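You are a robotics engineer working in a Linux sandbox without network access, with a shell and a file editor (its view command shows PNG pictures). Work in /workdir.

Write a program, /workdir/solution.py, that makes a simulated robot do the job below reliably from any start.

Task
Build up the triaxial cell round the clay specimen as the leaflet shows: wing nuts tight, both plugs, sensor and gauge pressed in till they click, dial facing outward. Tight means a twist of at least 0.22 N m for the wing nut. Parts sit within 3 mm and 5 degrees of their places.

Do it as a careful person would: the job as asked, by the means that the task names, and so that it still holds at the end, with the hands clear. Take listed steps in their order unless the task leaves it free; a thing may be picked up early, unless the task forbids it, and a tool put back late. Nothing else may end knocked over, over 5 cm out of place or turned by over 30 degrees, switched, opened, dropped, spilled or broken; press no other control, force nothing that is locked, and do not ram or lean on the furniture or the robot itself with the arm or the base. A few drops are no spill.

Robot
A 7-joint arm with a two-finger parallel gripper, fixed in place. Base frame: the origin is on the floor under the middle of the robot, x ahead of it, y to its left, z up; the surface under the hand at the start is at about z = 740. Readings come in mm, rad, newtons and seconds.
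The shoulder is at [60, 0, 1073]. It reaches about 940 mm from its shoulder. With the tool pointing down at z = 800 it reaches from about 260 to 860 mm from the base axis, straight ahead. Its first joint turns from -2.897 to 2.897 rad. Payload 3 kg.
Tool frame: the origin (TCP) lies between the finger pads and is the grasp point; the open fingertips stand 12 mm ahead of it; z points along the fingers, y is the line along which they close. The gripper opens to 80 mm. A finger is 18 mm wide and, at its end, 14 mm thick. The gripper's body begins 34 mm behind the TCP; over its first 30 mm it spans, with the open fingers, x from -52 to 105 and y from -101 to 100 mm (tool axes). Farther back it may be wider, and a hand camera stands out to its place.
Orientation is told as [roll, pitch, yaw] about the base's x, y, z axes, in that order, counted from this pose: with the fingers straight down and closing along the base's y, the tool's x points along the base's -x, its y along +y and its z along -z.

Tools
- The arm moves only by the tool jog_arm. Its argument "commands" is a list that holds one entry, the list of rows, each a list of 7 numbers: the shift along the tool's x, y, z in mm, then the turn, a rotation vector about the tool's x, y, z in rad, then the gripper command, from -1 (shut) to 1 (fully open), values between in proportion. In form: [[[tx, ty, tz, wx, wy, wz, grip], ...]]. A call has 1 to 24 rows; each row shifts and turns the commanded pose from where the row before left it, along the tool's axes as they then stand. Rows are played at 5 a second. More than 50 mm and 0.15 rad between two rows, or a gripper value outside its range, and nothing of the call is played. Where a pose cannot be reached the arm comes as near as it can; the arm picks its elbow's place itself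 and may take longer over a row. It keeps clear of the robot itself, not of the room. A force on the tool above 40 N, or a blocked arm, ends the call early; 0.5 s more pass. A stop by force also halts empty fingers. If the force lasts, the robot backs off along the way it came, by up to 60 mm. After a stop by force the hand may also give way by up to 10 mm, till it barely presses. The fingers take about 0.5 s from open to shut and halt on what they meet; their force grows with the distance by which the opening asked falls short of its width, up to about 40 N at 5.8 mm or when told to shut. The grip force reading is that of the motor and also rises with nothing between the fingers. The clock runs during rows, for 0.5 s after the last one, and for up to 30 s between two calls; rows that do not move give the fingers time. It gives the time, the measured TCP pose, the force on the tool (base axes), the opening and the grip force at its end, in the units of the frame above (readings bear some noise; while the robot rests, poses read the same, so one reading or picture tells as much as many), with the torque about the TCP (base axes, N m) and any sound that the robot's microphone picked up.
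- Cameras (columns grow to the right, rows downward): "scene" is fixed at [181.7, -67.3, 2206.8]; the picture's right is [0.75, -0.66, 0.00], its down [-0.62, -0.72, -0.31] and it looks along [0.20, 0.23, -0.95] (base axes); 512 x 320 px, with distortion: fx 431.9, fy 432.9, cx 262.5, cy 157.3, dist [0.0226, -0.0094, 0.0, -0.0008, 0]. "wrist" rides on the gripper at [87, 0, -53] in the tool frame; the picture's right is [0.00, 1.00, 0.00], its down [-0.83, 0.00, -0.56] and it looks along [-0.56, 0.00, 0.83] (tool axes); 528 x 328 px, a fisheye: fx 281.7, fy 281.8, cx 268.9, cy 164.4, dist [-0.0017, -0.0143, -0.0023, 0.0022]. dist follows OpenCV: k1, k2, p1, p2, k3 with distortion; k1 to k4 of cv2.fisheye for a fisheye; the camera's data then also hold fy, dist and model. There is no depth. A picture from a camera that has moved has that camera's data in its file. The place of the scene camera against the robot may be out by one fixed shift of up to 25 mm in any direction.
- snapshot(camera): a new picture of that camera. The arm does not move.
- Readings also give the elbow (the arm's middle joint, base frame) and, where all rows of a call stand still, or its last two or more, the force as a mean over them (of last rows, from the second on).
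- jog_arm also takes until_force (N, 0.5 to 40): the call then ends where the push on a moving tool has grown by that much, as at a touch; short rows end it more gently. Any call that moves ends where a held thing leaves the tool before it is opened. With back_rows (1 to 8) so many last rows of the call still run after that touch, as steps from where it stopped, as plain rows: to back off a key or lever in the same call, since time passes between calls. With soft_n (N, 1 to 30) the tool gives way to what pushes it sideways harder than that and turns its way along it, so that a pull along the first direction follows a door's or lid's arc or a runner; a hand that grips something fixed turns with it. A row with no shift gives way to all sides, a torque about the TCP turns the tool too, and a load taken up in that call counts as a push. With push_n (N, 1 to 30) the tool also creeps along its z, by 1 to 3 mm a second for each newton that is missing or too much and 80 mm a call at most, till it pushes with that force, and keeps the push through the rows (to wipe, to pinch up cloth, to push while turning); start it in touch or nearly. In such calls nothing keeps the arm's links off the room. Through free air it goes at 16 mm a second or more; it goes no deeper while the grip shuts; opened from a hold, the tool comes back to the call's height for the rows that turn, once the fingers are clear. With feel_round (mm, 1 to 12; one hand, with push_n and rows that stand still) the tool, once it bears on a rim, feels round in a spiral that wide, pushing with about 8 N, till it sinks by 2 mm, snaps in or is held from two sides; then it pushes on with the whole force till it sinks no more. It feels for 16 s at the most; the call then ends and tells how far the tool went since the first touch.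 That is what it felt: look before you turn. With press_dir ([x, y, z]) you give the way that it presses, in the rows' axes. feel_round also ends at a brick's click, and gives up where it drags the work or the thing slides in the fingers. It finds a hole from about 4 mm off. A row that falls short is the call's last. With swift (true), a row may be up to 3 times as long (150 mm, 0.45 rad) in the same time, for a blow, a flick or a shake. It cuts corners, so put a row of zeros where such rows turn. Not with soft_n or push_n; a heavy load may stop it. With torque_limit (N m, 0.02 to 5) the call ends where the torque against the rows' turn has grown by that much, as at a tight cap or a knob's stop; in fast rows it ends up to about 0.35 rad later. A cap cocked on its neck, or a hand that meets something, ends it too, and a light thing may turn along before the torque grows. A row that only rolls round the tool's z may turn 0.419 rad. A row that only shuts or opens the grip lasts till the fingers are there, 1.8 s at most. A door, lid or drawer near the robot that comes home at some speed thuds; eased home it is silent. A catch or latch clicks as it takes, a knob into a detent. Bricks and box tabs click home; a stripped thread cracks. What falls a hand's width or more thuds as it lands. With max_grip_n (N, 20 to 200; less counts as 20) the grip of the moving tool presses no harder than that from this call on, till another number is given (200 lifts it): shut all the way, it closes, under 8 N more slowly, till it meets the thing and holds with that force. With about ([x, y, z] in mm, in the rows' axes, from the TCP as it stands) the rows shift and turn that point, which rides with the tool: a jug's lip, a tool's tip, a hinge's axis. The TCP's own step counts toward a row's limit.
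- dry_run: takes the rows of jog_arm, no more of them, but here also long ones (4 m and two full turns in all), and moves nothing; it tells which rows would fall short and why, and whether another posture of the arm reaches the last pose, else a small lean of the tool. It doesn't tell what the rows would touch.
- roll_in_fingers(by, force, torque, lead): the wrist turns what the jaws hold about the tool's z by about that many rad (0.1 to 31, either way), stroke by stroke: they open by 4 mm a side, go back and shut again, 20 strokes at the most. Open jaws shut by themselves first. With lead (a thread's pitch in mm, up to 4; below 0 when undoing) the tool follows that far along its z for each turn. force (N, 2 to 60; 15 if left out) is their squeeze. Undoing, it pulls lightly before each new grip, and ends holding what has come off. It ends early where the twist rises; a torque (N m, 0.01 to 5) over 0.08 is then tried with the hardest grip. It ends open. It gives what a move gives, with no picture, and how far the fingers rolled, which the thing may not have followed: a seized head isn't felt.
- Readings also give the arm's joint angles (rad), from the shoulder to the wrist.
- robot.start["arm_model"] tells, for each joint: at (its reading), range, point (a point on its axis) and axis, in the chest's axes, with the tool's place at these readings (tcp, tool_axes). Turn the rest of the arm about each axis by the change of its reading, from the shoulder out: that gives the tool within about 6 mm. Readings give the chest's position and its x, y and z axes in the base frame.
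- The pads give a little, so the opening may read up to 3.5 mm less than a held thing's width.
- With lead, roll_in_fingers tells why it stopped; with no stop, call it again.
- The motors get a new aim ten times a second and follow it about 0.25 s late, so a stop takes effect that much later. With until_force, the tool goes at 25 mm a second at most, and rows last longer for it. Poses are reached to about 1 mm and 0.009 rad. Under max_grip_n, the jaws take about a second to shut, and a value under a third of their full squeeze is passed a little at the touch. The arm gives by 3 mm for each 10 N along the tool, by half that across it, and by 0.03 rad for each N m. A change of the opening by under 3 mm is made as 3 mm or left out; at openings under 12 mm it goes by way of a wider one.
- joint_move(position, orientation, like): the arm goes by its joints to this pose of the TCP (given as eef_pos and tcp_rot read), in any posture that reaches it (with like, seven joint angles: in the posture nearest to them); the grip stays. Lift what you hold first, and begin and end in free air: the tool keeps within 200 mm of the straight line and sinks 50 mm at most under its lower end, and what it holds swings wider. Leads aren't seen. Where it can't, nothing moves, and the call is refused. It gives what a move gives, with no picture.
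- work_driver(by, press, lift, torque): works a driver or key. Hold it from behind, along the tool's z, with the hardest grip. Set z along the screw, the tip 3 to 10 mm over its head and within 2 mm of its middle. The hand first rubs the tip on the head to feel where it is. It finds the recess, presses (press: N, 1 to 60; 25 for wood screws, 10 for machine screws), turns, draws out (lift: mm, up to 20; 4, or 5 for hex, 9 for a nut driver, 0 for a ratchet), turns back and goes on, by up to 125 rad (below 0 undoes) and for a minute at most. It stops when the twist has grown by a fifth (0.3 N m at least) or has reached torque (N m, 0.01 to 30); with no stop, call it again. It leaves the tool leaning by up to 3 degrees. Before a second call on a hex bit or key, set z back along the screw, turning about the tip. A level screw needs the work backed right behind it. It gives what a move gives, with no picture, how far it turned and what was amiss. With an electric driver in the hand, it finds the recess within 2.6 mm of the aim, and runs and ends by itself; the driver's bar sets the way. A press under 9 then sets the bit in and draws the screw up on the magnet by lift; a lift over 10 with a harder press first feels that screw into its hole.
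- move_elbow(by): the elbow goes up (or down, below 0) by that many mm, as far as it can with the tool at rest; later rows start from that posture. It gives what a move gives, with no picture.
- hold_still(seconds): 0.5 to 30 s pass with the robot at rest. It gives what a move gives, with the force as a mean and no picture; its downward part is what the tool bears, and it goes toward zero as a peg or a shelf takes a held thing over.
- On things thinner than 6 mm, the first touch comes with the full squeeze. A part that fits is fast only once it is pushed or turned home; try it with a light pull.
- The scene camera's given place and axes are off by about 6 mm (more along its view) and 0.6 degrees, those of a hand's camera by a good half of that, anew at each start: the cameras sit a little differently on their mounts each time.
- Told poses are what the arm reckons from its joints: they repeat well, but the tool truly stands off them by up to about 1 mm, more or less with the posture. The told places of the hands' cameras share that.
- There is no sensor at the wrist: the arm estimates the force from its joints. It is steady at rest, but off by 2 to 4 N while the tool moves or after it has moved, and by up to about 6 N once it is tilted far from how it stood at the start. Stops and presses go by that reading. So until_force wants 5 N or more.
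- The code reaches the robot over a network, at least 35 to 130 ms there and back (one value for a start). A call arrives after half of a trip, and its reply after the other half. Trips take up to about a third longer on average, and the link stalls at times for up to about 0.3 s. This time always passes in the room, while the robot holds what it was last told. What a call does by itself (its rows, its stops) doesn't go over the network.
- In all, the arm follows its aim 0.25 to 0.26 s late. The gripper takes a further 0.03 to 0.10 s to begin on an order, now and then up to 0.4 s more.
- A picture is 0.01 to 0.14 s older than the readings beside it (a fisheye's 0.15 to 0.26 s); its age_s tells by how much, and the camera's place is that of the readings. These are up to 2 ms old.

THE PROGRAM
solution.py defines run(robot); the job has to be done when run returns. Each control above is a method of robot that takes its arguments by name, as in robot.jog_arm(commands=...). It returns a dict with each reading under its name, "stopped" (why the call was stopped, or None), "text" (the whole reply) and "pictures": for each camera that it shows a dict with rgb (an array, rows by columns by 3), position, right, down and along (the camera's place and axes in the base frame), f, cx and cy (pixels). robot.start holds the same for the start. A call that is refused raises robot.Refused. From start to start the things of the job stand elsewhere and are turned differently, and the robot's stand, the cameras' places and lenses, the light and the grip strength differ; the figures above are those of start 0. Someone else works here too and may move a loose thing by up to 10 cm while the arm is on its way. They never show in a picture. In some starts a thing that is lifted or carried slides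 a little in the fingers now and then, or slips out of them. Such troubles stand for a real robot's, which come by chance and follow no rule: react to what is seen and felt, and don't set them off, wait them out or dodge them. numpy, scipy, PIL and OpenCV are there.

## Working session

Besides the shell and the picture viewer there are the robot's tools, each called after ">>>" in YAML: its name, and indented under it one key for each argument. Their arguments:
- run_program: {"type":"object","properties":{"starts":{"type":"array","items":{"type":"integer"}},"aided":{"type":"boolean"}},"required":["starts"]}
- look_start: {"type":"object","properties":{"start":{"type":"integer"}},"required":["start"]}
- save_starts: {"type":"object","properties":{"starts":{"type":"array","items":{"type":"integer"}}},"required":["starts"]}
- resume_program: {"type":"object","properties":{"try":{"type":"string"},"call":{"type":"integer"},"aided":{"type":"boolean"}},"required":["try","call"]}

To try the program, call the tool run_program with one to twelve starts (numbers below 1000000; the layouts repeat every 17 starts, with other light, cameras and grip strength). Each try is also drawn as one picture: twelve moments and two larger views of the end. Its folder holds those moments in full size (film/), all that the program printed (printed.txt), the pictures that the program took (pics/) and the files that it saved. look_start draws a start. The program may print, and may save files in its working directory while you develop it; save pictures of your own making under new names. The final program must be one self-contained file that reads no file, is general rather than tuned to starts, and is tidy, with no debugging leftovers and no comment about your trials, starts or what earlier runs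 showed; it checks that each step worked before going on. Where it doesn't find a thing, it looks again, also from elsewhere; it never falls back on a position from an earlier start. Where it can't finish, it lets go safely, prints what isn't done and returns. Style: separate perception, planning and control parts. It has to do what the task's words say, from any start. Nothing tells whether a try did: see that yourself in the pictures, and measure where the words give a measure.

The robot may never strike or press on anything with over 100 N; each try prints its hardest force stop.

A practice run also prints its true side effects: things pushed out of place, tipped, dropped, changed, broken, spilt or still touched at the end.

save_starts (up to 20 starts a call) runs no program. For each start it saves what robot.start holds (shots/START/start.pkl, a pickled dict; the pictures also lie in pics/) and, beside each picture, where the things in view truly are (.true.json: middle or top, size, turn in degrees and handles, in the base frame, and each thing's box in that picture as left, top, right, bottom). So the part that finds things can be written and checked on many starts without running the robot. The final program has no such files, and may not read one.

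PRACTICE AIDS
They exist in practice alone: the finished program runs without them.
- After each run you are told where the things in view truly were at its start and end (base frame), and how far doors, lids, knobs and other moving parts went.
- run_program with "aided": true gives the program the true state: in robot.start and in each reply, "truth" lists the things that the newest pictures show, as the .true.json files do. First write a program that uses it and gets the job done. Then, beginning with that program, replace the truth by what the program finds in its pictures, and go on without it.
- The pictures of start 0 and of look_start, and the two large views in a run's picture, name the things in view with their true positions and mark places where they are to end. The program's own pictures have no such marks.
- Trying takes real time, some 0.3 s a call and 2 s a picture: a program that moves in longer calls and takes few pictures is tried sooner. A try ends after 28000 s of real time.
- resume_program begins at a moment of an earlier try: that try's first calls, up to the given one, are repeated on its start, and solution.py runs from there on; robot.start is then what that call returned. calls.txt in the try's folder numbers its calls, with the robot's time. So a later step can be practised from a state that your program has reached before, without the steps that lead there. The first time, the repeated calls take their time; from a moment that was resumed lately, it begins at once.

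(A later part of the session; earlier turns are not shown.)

```bash
cd /workdir; cat src/s64* src/s66*
```

```text
# ============================================================================
# Control, 3: taking a part and putting it somewhere
# ============================================================================

PITCH, PLAY, TORQUE = 1.25, 0.8, 0.45
ROUND_THE_HUB, OFF_THE_WINGS, PAST_THE_WINGS = 24.0, 34.0, 58.0
LASH, RUN_UP = 0.79, 0.2
PROBES = np.vstack([np.zeros(3), circle(6), 1.9 * circle(12)])


class Fitter(Scout):
    """Carries out transfers. Each end of one is looked at first, and each step is checked by feel."""

    def rise(self):
        """Goes straight up to the travelling height."""
        self.arm.follow([raised(self.arm.aim, self.space().cruise_lack([self.arm.aim], self.carried())[0])], pace=20)

    def lower(self, tool, beyond=0.0, force=5.0):
        """Goes straight down to the pose, or a little beyond it, till something is met. Gives the height that is left."""
        left = self.arm.aim[2, 3] - tool[2, 3]
        if left < 25 or not self.arm.feel(raised(tool, 14), 8.0, 5.0):
            self.arm.feel(raised(tool, -beyond), force, 2.0)
        return self.arm.pose[2, 3] - tool[2, 3]

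    def line_up(self, tool, height):
        """Stands the hand so high over the pose. It comes there from above, so that small corrections are not lost."""
        if self.arm.aim[2, 3] - tool[2, 3] < height + 4:
            self.arm.move(raised(self.arm.aim, tool[2, 3] + height + 4 - self.arm.aim[2, 3]))
        self.arm.move(raised(tool, self.arm.aim[2, 3] - tool[2, 3] - 2), raised(tool, height), pace=25)

    def clear_height(self, tool, least):
        """How high over the pose the hand and its load are clear of everything near them."""
        return max(least, self.space().lack([tool], np.vstack([HAND_POINTS, self.carried()]), 7)[0] + 8)

    def pat(self, tool, opening, force=5.0):
        """Touches down on the pose with empty fingers. Gives how much higher than thought the touch is."""
        self.hover(tool)
        self.arm.set_fingers(opening)
        self.line_up(tool, self.clear_height(tool, 18))
        height = self.lower(tool, 5 + force / 2.5, force)
        self.rise()
        return height

    def feel_height(self, point, force=5.0):
        return self.pat(easiest(self.space(), touching(point), 0), 0, force)

    def sight(self, part, hold, expected):
        """Stands the hand over the part, if close looks show it where it is expected. Tells whether they do."""
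        planned = expected @ hold.pose
        self.arm.set_fingers(80)
        self.hover(planned)
        for nearer in (0, 4):
            picture = self.look()
            if not nearer and Outline(picture, part).share < 0.3:
                picture = [picture, *self.look_at([part.middle])][-1]
                self.hover(planned)
            if not self.bench.watch(part, picture):
                raise Missing(f"the {part.kind} is not where it was")
            part.pose = respun(part, expected)
            tool = part.pose @ hold.pose
            distance, angle = gap(planned, tool)
            if distance > 4 or angle > 0.12:
                return False
            self.line_up(tool, self.clear_height(tool, 30) - nearer)
        part.views = []
        return True

    def reach_round(self, part, hold, opening):
        self.arm.set_fingers(opening)
        if self.lower(part.pose @ hold.pose) > 2.5:
            raise Trouble(f"something is in the way of the fingers at the {part.kind}")
        if self.arm.reading["stopped"]:
            self.arm.follow([raised(self.arm.aim, 1.2)])

    def pick(self, part, transfer):
        """Takes the part and lifts it. Tells whether it was there to be taken."""
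        arm, hold = self.arm, transfer.hold
        if not self.sight(part, hold, transfer.start):
            return False
        self.reach_round(part, hold, transfer.start_opening)
        if not hold.takes(arm.set_fingers(HELD_FROM_INSIDE.get(part.kind, 0.0), GENTLE.get(part.kind, 200.0))):
            arm.set_fingers(transfer.start_opening)
            raise Missing(f"the fingers did not get the {part.kind}")
        self.arm.load, self.grasp = part, centred(inverse(part.pose) @ arm.pose, hold.pose)
        self.rise()
        return True

    def look_at_load(self):
        """Takes a picture, and corrects the grasp where the part has moved between the pads."""
        picture = self.look()
        if not 4 < self.arm.width < 68:
            raise Slipped("the part slipped out of the fingers")
        self.grasp = inverse(fit_load(picture, self.arm.load.pose @ self.grasp).pose) @ picture.tool
        return picture

    def place(self, stand, pose, opening):
        """Brings the held part to a stand, in this pose, and lets go of it there."""
        part, change, pictures = self.arm.load, LEVEL, []
        self.hover(pose @ self.grasp)
        for nearer in (0, 4):
            pictures.append(self.look_at_load())
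            mark = stand.host if nearer or not stand.host else self.bench.mark(stand.host)
            if mark and Outline(pictures[-1], mark).share > 0.38:
                before = stand.host.pose
                if not self.bench.confirm(mark, pictures):
                    raise Trouble(f"the {mark.kind} is not where it was")
                change = stand.host.pose @ inverse(before) @ change
            tool = change @ pose @ self.grasp
            self.line_up(tool, self.clear_height(tool, 20) - nearer)
        with contextlib.suppress(Slipped):
            getattr(self, "put_" + stand.way)(tool)
        part.pose = change @ (pose if stand.way == "screw" else respun(Thing(part.kind, stand.pose), pose))
        part.racked, part.shunned = stand.host is not None and stand.host.kind == "rack", []
        self.let_go(opening)

    def put_back(self, opening):
        """Returns the held part to where it was taken from, or else lays it on a free place, where it may topple."""
        part = self.arm.load
        shunned, rack = part.shunned, self.bench.one("rack") if part.racked else None
        try:
            self.rise()
            self.place(Stand(part.pose, [LEVEL], "slide" if rack else "lay", rack), part.pose, opening)
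        except Slipped:
            raise
        except Trouble:
            for spot, _ in Planner(self.space(), self.bench, part).free_spots(1):
                pose = frame(spot - np.r_[part.middle[:2], part.bottom]) @ part.pose
                self.rise()
                self.place(Stand(pose, [LEVEL], "lay"), pose, opening)
        part.shunned = shunned

    def let_go(self, opening):
        inside = self.arm.load.kind in HELD_FROM_INSIDE
        self.arm.load = None
        self.arm.set_fingers(opening if inside else max(opening, self.arm.width + 5))
        self.rise()

    def put_lay(self, tool):
        self.lower(tool, 5)

    def put_set(self, tool):
        if not -3.5 < self.lower(tool, 5) < 6:
            raise Trouble(f"the {self.arm.load.kind} does not come to rest at its height")
        if self.arm.load.kind == "ring":
            self.arm.follow([raised(self.arm.aim, 1.2)])

    def put_drop(self, tool):
        if self.lower(tool) > 3:
            raise Trouble(f"something is in the way of the {self.arm.load.kind}")

    def probe(self, tool, rim, step, force):
        """Touches down on the pose, and then round it, till the part sinks under the rim, but no deeper than it may."""
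        left = 0.0
        for offset in step * PROBES:
            trial = shift(*offset) @ tool
            if offset.any():
                self.line_up(trial, left + 1.5)
            left = self.lower(trial, 6, force)
            if left < -4.5:
                break
            if left < rim or self.arm.load.kind == "nut" and self.caught():
                return
        raise Trouble(f"the {self.arm.load.kind} does not go in")

    def caught(self):
        """Whether the held part resists a light pull."""
        return self.arm.feel(raised(self.arm.aim, 5), 7.0, 2.0)

    def put_slide(self, tool):
        """Lowers the part into or over its host."""
        kind = self.arm.load.kind
        self.probe(tool, 5.0 if kind in RACKED else 3.5, 1.3, 6.0 if kind in RACKED else 12.0)

    def put_press(self, tool):
        """Finds the socket, and pushes harder and harder till the part is heard to go home."""
        self.arm.heard = ""
        self.probe(tool, 0.5 * RACKED[self.arm.load.kind][1] + 1, 1.0, 6.0)
        for force in (16.0, 26.0, 34.0):
            if not self.arm.clicked:
                met = self.arm.feel(raised(self.arm.aim, tool[2, 3] - self.arm.aim[2, 3] - 14), force, 1.5)
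                if not (met or self.arm.clicked or self.arm.reading["force"][2] > 10):
                    raise Trouble(f"the {self.arm.load.kind} is not in its socket")

    def put_screw(self, tool):
        """Feels the height of the rod's end beside the nut's bore, and then finds where the thread takes the nut."""
        beside = tool @ shift(y=6)
        self.line_up(beside, 6)
        rim = self.lower(beside, 5)
        self.line_up(tool, rim + 1.5)
        self.probe(tool, rim - 1.0, 1.3, 5.0)

    def sight_nut(self, nut):
        """Stands the hand over a nut on its rod, square to its wings."""
        for _ in range(5):
            if self.sight(nut, *Planner(self.space(nut), self.bench, nut).upright_hold()):
                return
        raise Trouble("the fingers cannot get at a nut")

    def at_level(self, height):
        """The tool's present pose, but with the fingertips at this height."""
        return raised(self.arm.aim, height + TIP_AHEAD - self.arm.aim[2, 3])

    @contextlib.contextmanager
    def round_the_hub(self, nut):
        """From over a nut, the fingers go down beside its hub and up to its wings. In the end they stand square again."""
        self.arm.set_fingers(ROUND_THE_HUB)
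        if self.lower(self.at_level(self.bench.one("head").pose[2, 3] + HEAD_TOP + 4)) > 2.5:
            raise Trouble("the fingers do not get round a nut")
        self.arm.roll(LASH - RUN_UP, ROUND_THE_HUB, torque_limit=1.5 * TORQUE)
        yield
        self.arm.roll(-LASH, OFF_THE_WINGS)
        nut.pose = frame(nut.pose[:3, 3]) @ turn_z(heading(self.arm.pose[:3, 0]))

    def push_round(self, angle, pace, torque):
        """One stroke on a nut's wings, by this angle at most, or till it takes this torque. Gives how far it went."""
        end = self.kinematics.high[6] - 1.0
        if self.arm.joints[6] > end - min(angle, 1.0):
            self.arm.roll(-math.pi - RUN_UP, PAST_THE_WINGS)
        else:
            self.arm.roll(-RUN_UP, OFF_THE_WINGS)
        stroke = min(angle + RUN_UP, end - self.arm.joints[6])
        return self.arm.roll(stroke, ROUND_THE_HUB, pace, torque_limit=torque) - RUN_UP

    def run_down(self, nut):
        """Runs a nut down till it is nearly home, which the fingers feel on its hub. Tells whether it is."""
        self.sight_nut(nut)
        for _ in range(5):
            self.arm.set_fingers(12)
            nut.pose = raised(nut.pose, self.lower(self.at_level(nut.pose[2, 3] + HUB_TOP), 10))
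            self.arm.follow([raised(self.arm.aim, 2.0)])
            play = nut.pose[2, 3] - self.bench.one("head").pose[2, 3] - HEAD_TOP
            if not PLAY + 0.5 < play < 10.5:
                break
            with self.round_the_hub(nut):
                left = 2 * math.pi * (play - PLAY) / PITCH
                while left > 0.01:
                    left -= self.push_round(left, 0.41, 1.5 * TORQUE)
                    if self.arm.reading["stopped"]:
                        break
            self.arm.move(self.at_level(nut.pose[2, 3] + HUB_TOP + 3))
        self.rise()
        return -1.5 < play <= PLAY + 0.5

    def tighten_nut(self, nut):
        """Turns a nut on slowly, till it has twice withstood the torque at the same place. Tells whether it has."""
        self.sight_nut(nut)
        stands = 0
        with self.round_the_hub(nut):
            for _ in range(24):
                turned = self.push_round(0.6, 0.035, TORQUE)
                stands = (stands + 1 if turned < 0.12 else 1) if self.arm.reading["stopped"] else 0
                if stands > 1:
                    break
        self.rise()
        return stands > 1


def centred(measured, meant):
    """The grasp as measured, but for what the closing fingers set right: they draw the part to their middle."""
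    error = inverse(meant) @ measured
    return meant @ frame(error[:3, 3] * (1, 0, 1)) @ turn(turn_vector(error) * (0, 1, 0))
# ============================================================================
# Control, 4: the job
# ============================================================================

TRIES, AWKWARD = 16, 11.0


class Job(Fitter):
    """Works through the leaflet's steps, checks each of them, and sets right what went amiss."""

    def __init__(self, robot):
        super().__init__(robot)
        self.seats, self.tight = leaflet_seats(), False

    def carry(self, part, transfer):
        """Tries one transfer. Tells whether it was made; if not, the hand is empty and clear again."""
        try:
            try:
                if not self.pick(part, transfer):
                    return False
                self.place(transfer.stand, transfer.end, transfer.end_opening)
                return True
            except (Missing, Slipped):
                raise
            except Trouble:
                part.shunned.append(transfer.start @ transfer.hold.pose)
                place = (transfer.end if self.arm.load else part.pose)[:3, 3]
                if self.arm.load:
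                    self.put_back(transfer.start_opening)
                    self.bench.traces += [(None, place)] * (transfer.stand.host is None)
                self.rise()
                self.look_round(place)
            return False
        except Missing:
            self.bench.lose(part)
        except Slipped:
            self.arm.load = None
            self.bench.lose(part, self.arm.pose[:3, 3])
        self.rise()
        self.seek_lost(self.bench.traces[-1])
        return False

    def plan(self, part, goal=None):
        return Planner(self.space(part), self.bench, part).first_transfer(goal)

    def set_aside(self, part):
        """Moves a part to an open place on the bench. Tells whether there is a way to do that."""
        for _ in range(4):
            transfer = self.plan(part)
            if transfer is None:
                return False
            if self.carry(part, transfer) or part not in self.bench.things:
                break
        return True

    def clear_the_way(self):
        """Moves aside, while it is easier, the parts that the growing cell would crowd."""
        for part in [thing for thing in self.bench.things if thing.kind in (*RACKED, "nut")]:
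            later = Planner(Space(self.kinematics, foreseen(self.bench, self.seats, part)), self.bench, part).access()
            if later > AWKWARD and Planner(self.space(part), self.bench, part).access() < later - 3:
                self.set_aside(part)

    def find(self, kind):
        """A loose part of this kind. One that shows nowhere may lie under a part that is propped up."""
        if not self.bench.loose(kind):
            for part in [thing for thing in self.bench.things if thing.leaning]:
                self.bench.traces.append((kind, np.r_[part.middle[:2], TABLE_Z]))
                self.set_aside(part)
        return self.bench.loose(kind) or self.seek(kind)

    def fit(self, seat):
        misfits = 0
        for _ in range(TRIES):
            part, goal = self.find(seat.kind), goal_of(seat, self.bench)
            transfer = self.plan(part, goal)
            if transfer is None:
                if not any(map(self.set_aside, blockers(self.kinematics, self.bench, part))):
                    self.look_round(part.middle)
            elif self.carry(part, transfer):
                part.merit += 1
                if transfer.stand is goal:
                    if self.sits(seat, part, 1.6 + 0.4 * misfits):
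                        part.fitted, seat.part = True, part
                        return
                    misfits += 1
        raise Trouble(f"the {seat.name} could not be fitted")

    def sits(self, seat, part, slack):
        """Checks a part that has just been let go on its seat, and finishes what is left to do on it."""
        bench = self.bench
        if part.kind in ("ring", "ball"):
            part.pose = seat.pose(bench)
        if part.kind == "ring":
            self.press_ring_down()
        if part.kind == "ball":
            return self.feel_height(apply(part.pose, 7 * UP)) > -5 or bench.lose(part)
        if part.kind == "head":
            height = self.feel_height(apply(part.pose, BUSH_TOP * UP))
            part.pose = raised(part.pose, height)
            return abs(height) < 3 or bench.lose(part)
        if part.kind == "nut":
            with contextlib.suppress(Missing):
                return self.run_down(part)
            return bench.lose(part)
        if part.kind in RACKED:
            return self.pressed_home(seat, part)
        if part.kind == "wall":
            bench.confirm(bench.one("base"), [self.look()])
            part.pose = seat.pose(bench)
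            rim = apply(part.pose, 49.5 * circle(4) + WALL_HEIGHT * UP)
            return abs(self.feel_height(min(rim, key=self.kinematics.radius))) < 3 or bench.lose(part)
        pictures = [self.look()]
        if not bench.confirm(bench.one("base"), pictures) or not bench.confirm(part, pictures):
            return bench.lose(part)
        return gap(part.pose, seat.pose(bench))[0] < slack + 1.5 * (part.kind == "ring")

    def press_ring_down(self):
        """The ring may hang on the boss. Open fingers that come down to the boss's top, both ways across, free it."""
        over = self.bench.one("base").pose @ shift(z=BOSS_TOP + TIP_AHEAD)
        tools = [[over @ turn_z(angle) @ spin @ FINGERS_DOWN for spin in HALF_TURNS] for angle in (0, math.pi / 2)]
        if max(self.pat(easiest(self.space(), pair, 80), 80, 12.0) for pair in tools) > 2.5:
            raise Trouble("the ring does not go down round the boss")

    def pressed_home(self, seat, part):
        """Feels whether the ram stands at its height. A push fit that has not clicked yet is pressed on its top."""
        top = apply(part.pose, (0, 0, part.shape.skin[:, 2].max()))
        if seat.way == "slide":
            return abs(self.feel_height(top)) < 2.5 or self.bench.lose(part)
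        if not self.arm.clicked and self.feel_height(top, 36.0) < -5:
            return self.bench.lose(part)
        return self.arm.clicked

    def tighten(self):
        """Tightens the nuts crosswise."""
        nuts = [seat.part for seat in self.seats if seat.kind == "nut"]
        for _ in range(10):
            try:
                if self.tighten_nut(nuts[0]):
                    nuts.pop(0)
            except Trouble:
                self.rise()
                self.look_round(nuts[0].middle)
            if not nuts:
                self.tight = True
                return
        raise Trouble("the nuts do not get tight")

    def build(self):
        if not self.bench.things:
            self.survey()
        for seat in self.seats:
            if seat.part:
                continue
            if seat.kind in ("wall", "head"):
                self.clear_the_way()
            if seat.kind == "vent plug" and not self.tight and not CFG.get("only"):
                self.tighten()
            self.fit(seat)

    def withdraw(self):
        """Sets down whatever the hand still holds, and takes the hand up and away."""
        with contextlib.suppress(Trouble):
            if self.arm.load:
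                self.lower(raised(self.arm.aim, TABLE_Z - self.arm.aim[2, 3]))
                self.let_go(self.arm.width - 10)
        with contextlib.suppress(Trouble):
            self.rise()
            self.arm.follow([raised(self.arm.aim, 60)])

    def undone(self):
        return [seat.name for seat in self.seats if not seat.part] + ["tightening the nuts"] * (not self.tight)


def run(robot):
    job = Job(robot)
    try:
        job.build()
    except (Trouble, robot.Refused) as trouble:
        print(f"Stopped: {trouble}. Not done: {', '.join(job.undone())}.")
    job.withdraw()
```

```bash
cd /workdir; cat src/s60* src/s42* src/s52*
```

```text
# ============================================================================
# Control, 1: moving the hand and working the fingers
# ============================================================================

CARRYING_PACE = 15.0


class Trouble(Exception):
    """A step did not go as meant."""


class Unreachable(Trouble):
    """The arm cannot get to a pose."""


class Missing(Trouble):
    """A thing is not where it was thought to be."""


class Slipped(Trouble):
    """What the fingers held has left them."""


class Arm:
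    """Turns wishes about the tool's pose into calls on the robot, and keeps the last reading."""

    def __init__(self, robot):
        self.robot, self.reading = robot, robot.start
        self.aim, self.opening, self.heard, self.load = self.pose, 80.0, "", None

    @property
    def pose(self):
        return pose_of(self.reading)

    @property
    def joints(self):
        return np.array(self.reading["joint angles"])

    @property
    def width(self):
        return self.reading["width"]

    @property
    def clicked(self):
        """Whether a push fit has been heard to go home, and not to come out again."""
        return max(self.heard.rfind("snap"), self.heard.rfind("click")) > self.heard.rfind("pop")

    def call(self, name, **arguments):
        self.reading = getattr(self.robot, name)(**arguments)
        self.heard += self.reading["text"]
        return self.reading

    def rows(self, steps):
        return [[*map(float, step[:3, 3]), *map(float, turn_vector(step)), self.opening / 40 - 1] for step in steps]

    def can_follow(self, poses):
        """Asks the robot whether it would reach all these poses, one after the other."""
        poses = [self.aim, poses[0], *poses[1:-2:1 + len(poses) // 20], *poses[-2:]]
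        try:
            reply = self.robot.dry_run(commands=[self.rows(inverse(a) @ b for a, b in zip(poses, poses[1:]))])
        except self.robot.Refused:
            return False
        return "would fall short" not in reply

    def take_posture(self, pose, joints):
        try:
            self.call("joint_move", position=pose[:3, 3].tolist(), orientation=orientation_of(pose).tolist(),
                      like=joints.tolist())
        except self.robot.Refused as refusal:
            raise Unreachable("the arm has no posture for that pose") from refusal
        self.aim = self.pose

    def jog(self, steps, **options):
        """Plays relative steps, each a frame in the tool's axes. Tells whether something stopped them."""
        rows, stopped = self.rows(steps), False
        for first in range(0, len(rows), 24):
            reading = self.call("jog_arm", commands=[rows[first:first + 24]], **options)
            stopped = bool(reading["stopped"]) or "out of reach" in reading["text"]
            if stopped:
                break
        self._track(functools.reduce(np.matmul, steps, self.aim), stopped)
        if self.load and "left the tool" in self.reading["text"]:
            raise Slipped("the part slipped out of the fingers")
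        return stopped

    def _track(self, end, stopped):
        """Reckons where the commanded pose lies now. The readings scatter about it, so they only draw it along."""
        measured = self.pose
        if stopped:
            way = unit(end[:3, 3] - self.aim[:3, 3])
            end = frame(self.aim[:3, 3] + way * (way @ (measured[:3, 3] - self.aim[:3, 3])), end[:3, :3])
        distance, angle = gap(end, measured)
        self.aim = frame(between(end, measured, 1.0 if distance > 1.5 else 0.2)[:3, 3],
                         between(end, measured, 1.0 if angle > 0.012 else 0.1)[:3, :3])

    def follow(self, goals, pace=45.0, **options):
        """Goes through the poses in straight lines, gently at both ends. Tells whether something stopped it."""
        corners = [self.aim] + list(goals)
        care = max(1.0, pace / CARRYING_PACE) if self.load else 1.0
        lengths = [max(care * distance, 330 * angle, 1e-3) for distance, angle in map(gap, corners, corners[1:])]
        marks = np.cumsum([0] + lengths)
        done, stride, poses = 0.0, min(pace, 8.0), corners[:1]
        while done < marks[-1] - 1e-6:
            left = marks[-1] - done
            stride = min(pace, 1.6 * stride, max(6.0, 0.6 * left))
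            done = min(marks[-1], done + stride)
            k = min(len(lengths), int(np.searchsorted(marks, done - 1e-9))) - 1
            poses.append(between(corners[k], corners[k + 1], (done - marks[k]) / lengths[k]))
        return self.jog([inverse(a) @ b for a, b in zip(poses, poses[1:])], **options)

    def move(self, *goals, pace=45.0):
        """A move through free air, which must arrive. From a place where the joints give out, it goes back."""
        way = [self.aim, *goals]
        stopped = self.follow(goals, pace)
        if "out of reach" in self.reading["text"]:
            passed = np.argmin([distance + 330 * angle for distance, angle in (gap(pose, self.pose) for pose in way)])
            self.follow(way[max(passed - 1, 0)::-1], pace)
            raise Unreachable("the arm cannot go that way")
        distance, angle = gap(self.pose, goals[-1])
        if stopped or distance > 8 or angle > 0.05:
            raise Trouble("the arm did not arrive")

    def feel(self, goal, force=5.0, pace=3.0):
        """Goes toward the goal till the tool meets something. Tells whether it did."""
        return self.follow([goal], pace, until_force=force)

    def roll(self, angle, opening, pace=0.41, **options):
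        """Sets the fingers and then rolls the tool about its z. Gives how far it got."""
        count, start, self.opening = math.ceil(abs(angle) / pace), self.pose, opening
        if not self.jog([LEVEL] + [turn_z(angle / count)] * count, **options):
            return angle
        return angle / 2 + wrap(heading((inverse(start) @ self.pose)[:3, 0]) - angle / 2)

    def rest(self, seconds=0.5):
        return self.call("hold_still", seconds=seconds)

    def set_fingers(self, opening, force=200.0):
        self.opening = float(np.clip(opening, 0, 80))
        self.jog([np.eye(4)] * 3, max_grip_n=force)
        return self.width
# ============================================================================
# Planning, 2: ways through the air, and places to look from
# ============================================================================

def upper_hull(values):
    """The least concave run of values that nowhere lies under these."""
    corners = [0]
    while corners[-1] < len(values) - 1:
        last = corners[-1]
        slopes = (values[last + 1:] - values[last]) / np.arange(1, len(values) - last)
        corners.append(last + 1 + int(slopes.argmax()))
    return np.interp(np.arange(len(values)), corners, values[corners])


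def low_way(space, poses, q, carried):
    """The poses at the least heights that clear the bench, with no steeper ramps than two in one, and joints for them."""
    marks = np.r_[0, np.cumsum(np.linalg.norm(np.diff(poses[:, :2, 3], axis=0), axis=1))]
    floors = poses[:, 2, 3] + space.travel_lack(poses, carried)
    floors[[0, -1]] = np.maximum(floors, poses[:, 2, 3])[[0, -1]]
    for _ in range(3):
        poses = lifted(poses, (floors - 2 * np.abs(marks - marks[:, None])).max(1) - poses[:, 2, 3])
        q = space.kinematics.solve(poses, q)[0]
        floors = np.maximum(floors, poses[:, 2, 3] + space.arm_lack(q) + 20)
    return poses, q


def routes(space, joints, start, goal, carried, low=False):
    """Ways from the start over everything on the bench to the goal: the most direct one first, low ones if asked for."""
    kinematics = space.kinematics
    ends = [q[0] for q, room in (kinematics.reach([goal]), kinematics.solve([goal], joints, 40)) if room[0] > -0.5]
    for hugging, end, pull in itertools.product((True, False)[not low:], ends, (0.0, 0.4, 0.8)):
        count = 3 + int(max(np.abs(end - joints).max() / 0.07, gap(start, goal)[0] / 15) + 20 * pull)
        shares = np.linspace(0, 1, count)[:, None]
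        q = joints + shares * (end - joints)
        q[:, 1:6] += pull * np.sin(math.pi * shares) * (EASY_POSTURE[1:6] - q[:, 1:6])
        poses = kinematics.forward(q)
        poses[0], poses[-1] = start, goal
        if hugging:
            poses, q = low_way(space, poses, q, carried)
        else:
            heights = upper_hull(poses[:, 2, 3] + np.maximum(space.cruise_lack(poses, carried), space.arm_lack(q) + 20))
            poses = lifted(poses, heights - poses[:, 2, 3])
        if kinematics.solve(poses, q)[1].min() > -0.2 and not space.crowds_robot(poses[2:-2]).any():
            yield [*poses, goal]


def ring_of_views(kinematics, azimuths, radius, lean):
    """High views that sweep over the bench, clear of anything that may stand on it."""
    return [tool_pose(kinematics.around(azimuth, radius, TABLE_Z + 290), azimuth, lean)
            for azimuth in azimuths if abs(azimuth) < math.radians(101)]


def close_view(space, spot, side=0.0):
    """A low view down on the spot, or None. The camera is on the robot's side of it, or that much to one side."""
    kinematics = space.kinematics
    azimuth, radius = kinematics.azimuth(spot), kinematics.radius(spot)
    place = kinematics.around(azimuth, np.clip(radius, 330, 760), spot[2] + 110)
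    lean = float(np.clip((radius - 730) / 350, 0, 0.5))
    swings = np.array([0, -0.5, 0.5, -1.0, 1.0])
    poses = np.array([tool_pose(place, azimuth, lean) @ turn_z(side + swing) for swing in swings])
    rises = space.cruise_lack(poses, finger_points(80))
    poses = lifted(poses, rises)
    fine = (kinematics.reach(poses)[1] > 0.05) & ~space.crowds_robot(poses)
    return poses[np.where(fine, rises + 25 * np.abs(swings), np.inf).argmin()] if fine.any() else None


def easiest(space, poses, opening):
    """Of these tool poses, the one that leaves fingers, hand and arm the most room just over it, and leans the least."""
    poses = np.array(poses)
    q, room = space.kinematics.reach(poses)
    grades = space.grade(lifted(poses, np.full(len(poses), 3.0)), finger_points(opening))
    return poses[np.argmax(2 * np.sqrt(grades) + 10 * np.minimum(room, 0.4) - 5 * (space.arm_lack(q) > -5) - 8 * poses[:, 2, 2])]


def touching(point):
    """Poses in which the shut fingers touch a point from above: with their ends, or leaning, with an edge."""
    return [frame(point) @ turn_z(angle) @ turn_y(lean) @ FINGERS_DOWN @ shift(8.8 * np.sign(lean), 0, -TIP_AHEAD)
            for angle in np.radians(range(0, 360, 30)) for lean in (0, -0.3, 0.3, -0.6, 0.6)]


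def tour(spots, start, apart=85.0):
    """A few places such that each spot is near one of them, in an order that makes a short way."""
    spots, stops = np.array(spots), []
    while len(spots):
        near = np.linalg.norm(spots[:, None, :2] - spots[:, :2], axis=2) < apart
        group = near[near.sum(1).argmax()]
        stops.append(spots[group].mean(0))
        spots = spots[~group]
    ordered = [start]
    while stops:
        ordered.append(stops.pop(int(np.argmin([np.linalg.norm(stop - ordered[-1]) for stop in stops]))))
    return ordered[1:]
# ============================================================================
# Planning, 4: the leaflet's steps, and the transfers that bring a part to its seat
# ============================================================================

class Seat:
    """A part's place on its host, the way it goes in, and how far over that place it is let go."""

    def __init__(self, name, kind, host, place, way, release=0.0):
        self.name, self.kind, self.host, self.place, self.way, self.release = name, kind, host, place, way, release
        self.part = None

    def pose(self, bench):
        return bench.one(self.host).pose @ shift(*self.place)


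def leaflet_seats():
    specimen, upper_disc, cap = PEDESTAL_TOP + DISC_THICK + np.cumsum([0, 76, DISC_THICK])
    wall = PLATE_TOP + RING_THICK
    head = wall + WALL_HEIGHT - HEAD_UNDER
    return [Seat("sealing ring", "ring", "base", (0, 0, PLATE_TOP), "set", 12.0),
            Seat("lower disc", "disc", "base", (0, 0, PEDESTAL_TOP), "set"),
            Seat("specimen", "specimen", "base", (0, 0, specimen), "set"),
            Seat("upper disc", "disc", "base", (0, 0, upper_disc), "set"),
            Seat("loading cap", "cap", "base", (0, 0, cap), "set"),
            Seat("ball", "ball", "base", (0, 0, cap + 23), "drop", 3.5),
            Seat("cell wall", "wall", "base", (0, 0, wall), "slide"),
            Seat("cell head", "head", "base", (0, 0, head), "slide"),
            *[Seat(f"wing nut {k + 1}", "nut", "head", (*place, HEAD_TOP), "screw", 7.0) for k, place in enumerate(ROD_PLACES)],
            Seat("vent plug", "vent plug", "head", (*VENT_PLACE, HEAD_TOP - 8), "press"),
            Seat("loading ram", "ram", "head", (0, 0, cap + 30 - head), "slide"),
            *[Seat(kind, kind, "base", (*place, PORT_TOP - 11), "press") for kind, place in PORT_PLACES.items()]]


ANY_SPIN = [turn_z(angle) for angle in np.radians(range(0, 360, 15))]
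HALF_TURNS = ANY_SPIN[::12]
TOPPLING = [shift(z=9.5 * abs(math.sin(tilt))) @ turn_x(tilt) @ spin for tilt in (0.0, -0.22, 0.22, -0.48, 0.48) for spin in HALF_TURNS]
SPARES = ((11.0, 0.0), (6.0, 4.0))
CRAMPED = np.array([np.inf, 12.0, 5.0, 1.5, 0.0])


class Stand:
    """A pose in which a part can be left, the spins about its z that make no difference, and the way it gets there."""

    def __init__(self, pose, spins, way="set", host=None, cost=0.0):
        self.pose, self.spins, self.way, self.host, self.cost = pose, spins, way, host, cost


def own_spins(kind, pose):
    if kind in ("head", "gauge"):
        return [LEVEL]
    if kind == "specimen" and abs(pose[2, 2]) < 0.5:
        return HALF_TURNS + [shift(z=2 * SHAPES[kind].middle[2]) @ turn_x(math.pi) @ spin for spin in HALF_TURNS]
    return HALF_TURNS if kind == "nut" or abs(pose[2, 2]) < 0.5 else ANY_SPIN


def respun(part, like):
    """Of the poses in which the part would look the same, the one that is nearest to the given one."""
    spins = own_spins(part.kind, part.pose)
    if spins is ANY_SPIN:
        spins = [turn_z(heading(part.pose[:3, :3].T @ like[:3, 0]))]
    return min((part.pose @ spin for spin in spins), key=lambda pose: gap(pose, like)[1])


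class Transfer:
    """One pick and place. For each end: the part's pose, spun to suit the hold, and the opening of the free fingers."""

    def __init__(self, hold, start, stand, end, cost):
        self.hold, self.stand, self.cost = hold, stand, cost
        (self.start, self.start_opening), (self.end, self.end_opening) = start, end


class Planner:
    """Finds the cheapest chain of transfers for a part, by way of free places on the bench and holes in the rack."""

    def __init__(self, space, bench, part):
        self.space, self.bench, self.part = space, bench, part
        self.start = Stand(part.pose, own_spins(part.kind, part.pose))
        usual, self.holds = holds_for(part)
        if self.holds:
            self.rate([self.start])
            fair = [self.holds[k] for k in np.argsort(self.start.arrivals)[:60] if np.isfinite(self.start.arrivals[k])]
            usual += [hold for hold in fair if hold.clears(part.shape)][:24]
        self.holds = usual

    def free_spots(self, count=4):
        """Open places on the bench that are in easy reach and not far from the part."""
        kinematics, others = self.space.kinematics, self.bench.besides(self.part)
        spots = np.mgrid[0:900:15, -900:900:15, TABLE_Z:TABLE_Z + 1].reshape(3, -1).T
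        radii = np.linalg.norm(spots[:, :2] - kinematics.shoulder[:2], axis=1)
        keep = (radii > 330) & (radii < 760) & (outside(self.bench.footprint, spots) < -0.7 * self.part.shape.size)
        spots, radii, room = spots[keep], radii[keep], np.inf
        points = np.vstack([apply(other.pose, other.shape.skin[::3]) for other in others])
        for height in (-5, 45, 70, 110, 150):
            apart = KDTree(points[points[:, 2] > TABLE_Z + height, :2]).query(spots[:, :2])[0]
            room = np.minimum(room, apart - max(height - 10, 0) / 2 - self.part.shape.size)
        for _, place in self.bench.traces:
            room = np.minimum(room, np.linalg.norm(spots - place, axis=1) - self.part.shape.size - 40)
        costs = 0.1 * np.maximum(70 - room, 0) + np.abs(radii - 540) / 120
        costs += np.linalg.norm(spots - self.part.middle, axis=1) / 300 + np.where(room < 8, np.inf, 0)
        chosen = []
        while len(chosen) < count and np.isfinite(costs.min(initial=np.inf)):
            chosen.append((spots[costs.argmin()], 0.3 * costs.min()))
            costs[np.linalg.norm(spots - chosen[-1][0], axis=1) < 70] = np.inf
        return chosen

    def bench_stands(self):
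        kind, stands = self.part.kind, []
        rests = [shift(z=-SHAPES[kind].skin[:, 2].min())] * (kind not in RACKED)
        if kind in RACKED and kind != "ram" or kind == "nut":
            rests += [lying(GRIPS[kind][2], roll) for roll in (0, math.pi)[:1 + (kind == "gauge")]]
        if self.part.leaning:
            rests.append(raised(self.part.pose, -self.part.bottom))
        for (spot, cost), rest in itertools.product(self.free_spots(), rests):
            middle = apply(rest, SHAPES[kind].middle) * (1, 1, 0)
            spins = TOPPLING if kind == "nut" and rest[2, 2] > 0.9 else own_spins(kind, rest)
            stands += [Stand(frame(spot) @ yaw @ frame(-middle) @ rest, spins, cost=cost)
                       for yaw in ([LEVEL] if spins is ANY_SPIN else ANY_SPIN[::2])]
        return stands

    def rack_stands(self):
        kind, rack = self.part.kind, self.bench.one("rack")
        if kind not in RACKED or rack is None:
            return []
        stands = [Stand(rack.pose @ shift(x, 0, RACK_TOP - RACKED[kind][1]) @ yaw, own_spins(kind, LEVEL), "slide", rack, 4.0)
                  for x, radius in RACK_HOLES if radius == RACKED[kind][0] for yaw in (ANY_SPIN if kind == "gauge" else [LEVEL])]
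        others = [other for other in self.bench.besides(self.part) if other is not rack]
        return [stand for stand in stands if all(overlap(Thing(kind, stand.pose), other) < 0.01 for other in others)]

    def ease(self, tools, holds):
        """For each tool pose, how hard it is for hand and arm to work there, and the opening that suits it."""
        space, costs, openings = self.space, np.full(len(tools), np.inf), np.zeros(len(tools))
        widths = np.array([hold.width for hold in holds])
        fine = (tools[:, 2, 2] < 0.1) & (np.linalg.norm(tools[:, :3, 3] - 207 * tools[:, :3, 2] - space.kinematics.shoulder, axis=1) < 810)
        for width, (spare, extra) in itertools.product(set(widths), SPARES):
            chosen = np.flatnonzero(fine & (widths == width) & (costs > extra))
            if len(chosen):
                opening = holds[chosen[0]].slack(spare)
                cost = extra + CRAMPED[space.grade(tools[chosen], np.vstack([finger_points(opening), finger_points(width)]))]
                openings[chosen[cost < costs[chosen]]] = opening
                costs[chosen] = np.minimum(costs[chosen], cost)
        chosen = np.flatnonzero(np.isfinite(costs))
        if len(chosen):
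            q, room = space.kinematics.reach(tools[chosen])
            rises = space.cruise_lack(tools[chosen], finger_points(80)) + self.part.shape.size
            room = np.minimum(room, space.kinematics.solve(lifted(tools[chosen], rises), q, 15)[1])
            azimuths = np.abs(q[:, 0])
            costs[chosen] += 25 * np.maximum(0.35 - room, 0) + 10 * np.maximum(azimuths - 1.6, 0) + 0.4 * np.abs(q[:, 4])
            costs[chosen] += 5 * np.maximum(tools[chosen, 2, 2] + 0.55, 0)
            costs[chosen[(room < 0.02) | (space.arm_lack(q) > -5)]] = np.inf
        return costs, openings

    def rate(self, stands):
        """For each stand and hold: the cost of working there, and the spin and the opening that go with it."""
        spins = [stand.pose @ np.array(stand.spins) for stand in stands]
        poses = np.array([hold.pose for hold in self.holds])
        tools = (np.concatenate(spins)[:, None] @ poses).reshape(-1, 4, 4)
        costs, openings = (values.reshape(-1, len(poses)) for values in self.ease(tools, self.holds * (len(tools) // len(poses))))
        first, columns = 0, np.arange(len(poses))
        for stand, choices in zip(stands, spins):
            best = first + costs[first:first + len(choices)].argmin(0)
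            stand.costs, stand.ends = costs[best, columns], list(zip(choices[best - first], openings[best, columns]))
            stand.arrivals = stand.costs + [hold.cost for hold in self.holds] + stand.cost + 12
            stand.arrivals[[stand.host is not None and not hold.exact for hold in self.holds]] = np.inf
            first += len(choices)

    def access(self):
        """How hard it is to take the part where it is."""
        self.rate([self.start])
        return float(self.start.arrivals.min()) - 12

    def upright_hold(self):
        """The easiest exact hold on the part where it is, with the part's pose that goes with it."""
        self.rate([self.start])
        k = np.argmin(np.where([hold.exact and hold.cost == 0 for hold in self.holds], self.start.costs, np.inf))
        return self.holds[k], self.start.ends[k][0]

    def first_transfer(self, goal=None):
        """The first transfer on the way to the goal, or to any other place if there is no goal. None if there is none."""
        start = self.start
        self.rate([start] + [goal] * bool(goal))
        for tool in self.part.shunned:
            start.costs = start.costs + [15 * (gap(pose @ hold.pose, tool)[1] < 0.4) for hold, (pose, _) in zip(self.holds, start.ends)]
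        stands, further = [goal] * bool(goal), [0.0] * bool(goal)
        if not goal or (start.costs + goal.arrivals).min() > 26:
            stops = self.bench_stands() + self.rack_stands()
            if stops:
                self.rate(stops)
                stands, further = stands + stops, further + list(self.remaining(stops, goal))
        if not stands:
            return None
        totals = start.costs + np.array([stand.arrivals + cost for stand, cost in zip(stands, further)])
        k, h = np.unravel_index(totals.argmin(), totals.shape)
        return Transfer(self.holds[h], start.ends[h], stands[k], stands[k].ends[h], totals[k, h]) if np.isfinite(totals[k, h]) else None

    @staticmethod
    def remaining(stops, goal):
        """For each stop, the cost of the rest of the way: by one more transfer or up to three."""
        if not goal:
            return np.zeros(len(stops))
        costs, arrivals = np.array([stop.costs for stop in stops]), np.array([stop.arrivals for stop in stops])
        rest = (costs + goal.arrivals).min(1)
        for _ in range(2):
            rest = np.minimum(rest, (costs + (arrivals + rest[:, None]).min(0)).min(1))
        return rest


def foreseen(bench, seats, part):
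    """The things round a part as they will stand when the seats that come before its own are filled."""
    things = bench.besides(part)
    for seat in itertools.takewhile(lambda seat: seat.kind != part.kind, (seat for seat in seats if not seat.part)):
        things = [thing for thing in things if thing.fitted or thing.kind != seat.kind]
        host = next(thing for thing in things if thing.kind == seat.host)
        things.append(Thing(seat.kind, host.pose @ shift(*seat.place)))
        things[-1].fitted = True
    return things


def blockers(kinematics, bench, part):
    """The loose parts near a part: first those without which it is easiest to take."""
    def access_without(other):
        return Planner(Space(kinematics, [t for t in bench.besides(part) if t is not other]), bench, part).access()
    near = [other for other in bench.besides(part) if other.kind in GRIPS and not other.fitted
            and np.linalg.norm(other.middle - part.middle) < 60 + other.shape.size + other.middle[2] - TABLE_Z]
    return sorted(near, key=lambda other: (access_without(other), np.linalg.norm(other.middle - part.middle)))


def goal_of(seat, bench):
    spins = [LEVEL] if seat.kind in ("head", "gauge") else ANY_SPIN
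    return Stand(raised(seat.pose(bench), seat.release), spins, seat.way, bench.one(seat.host))
```

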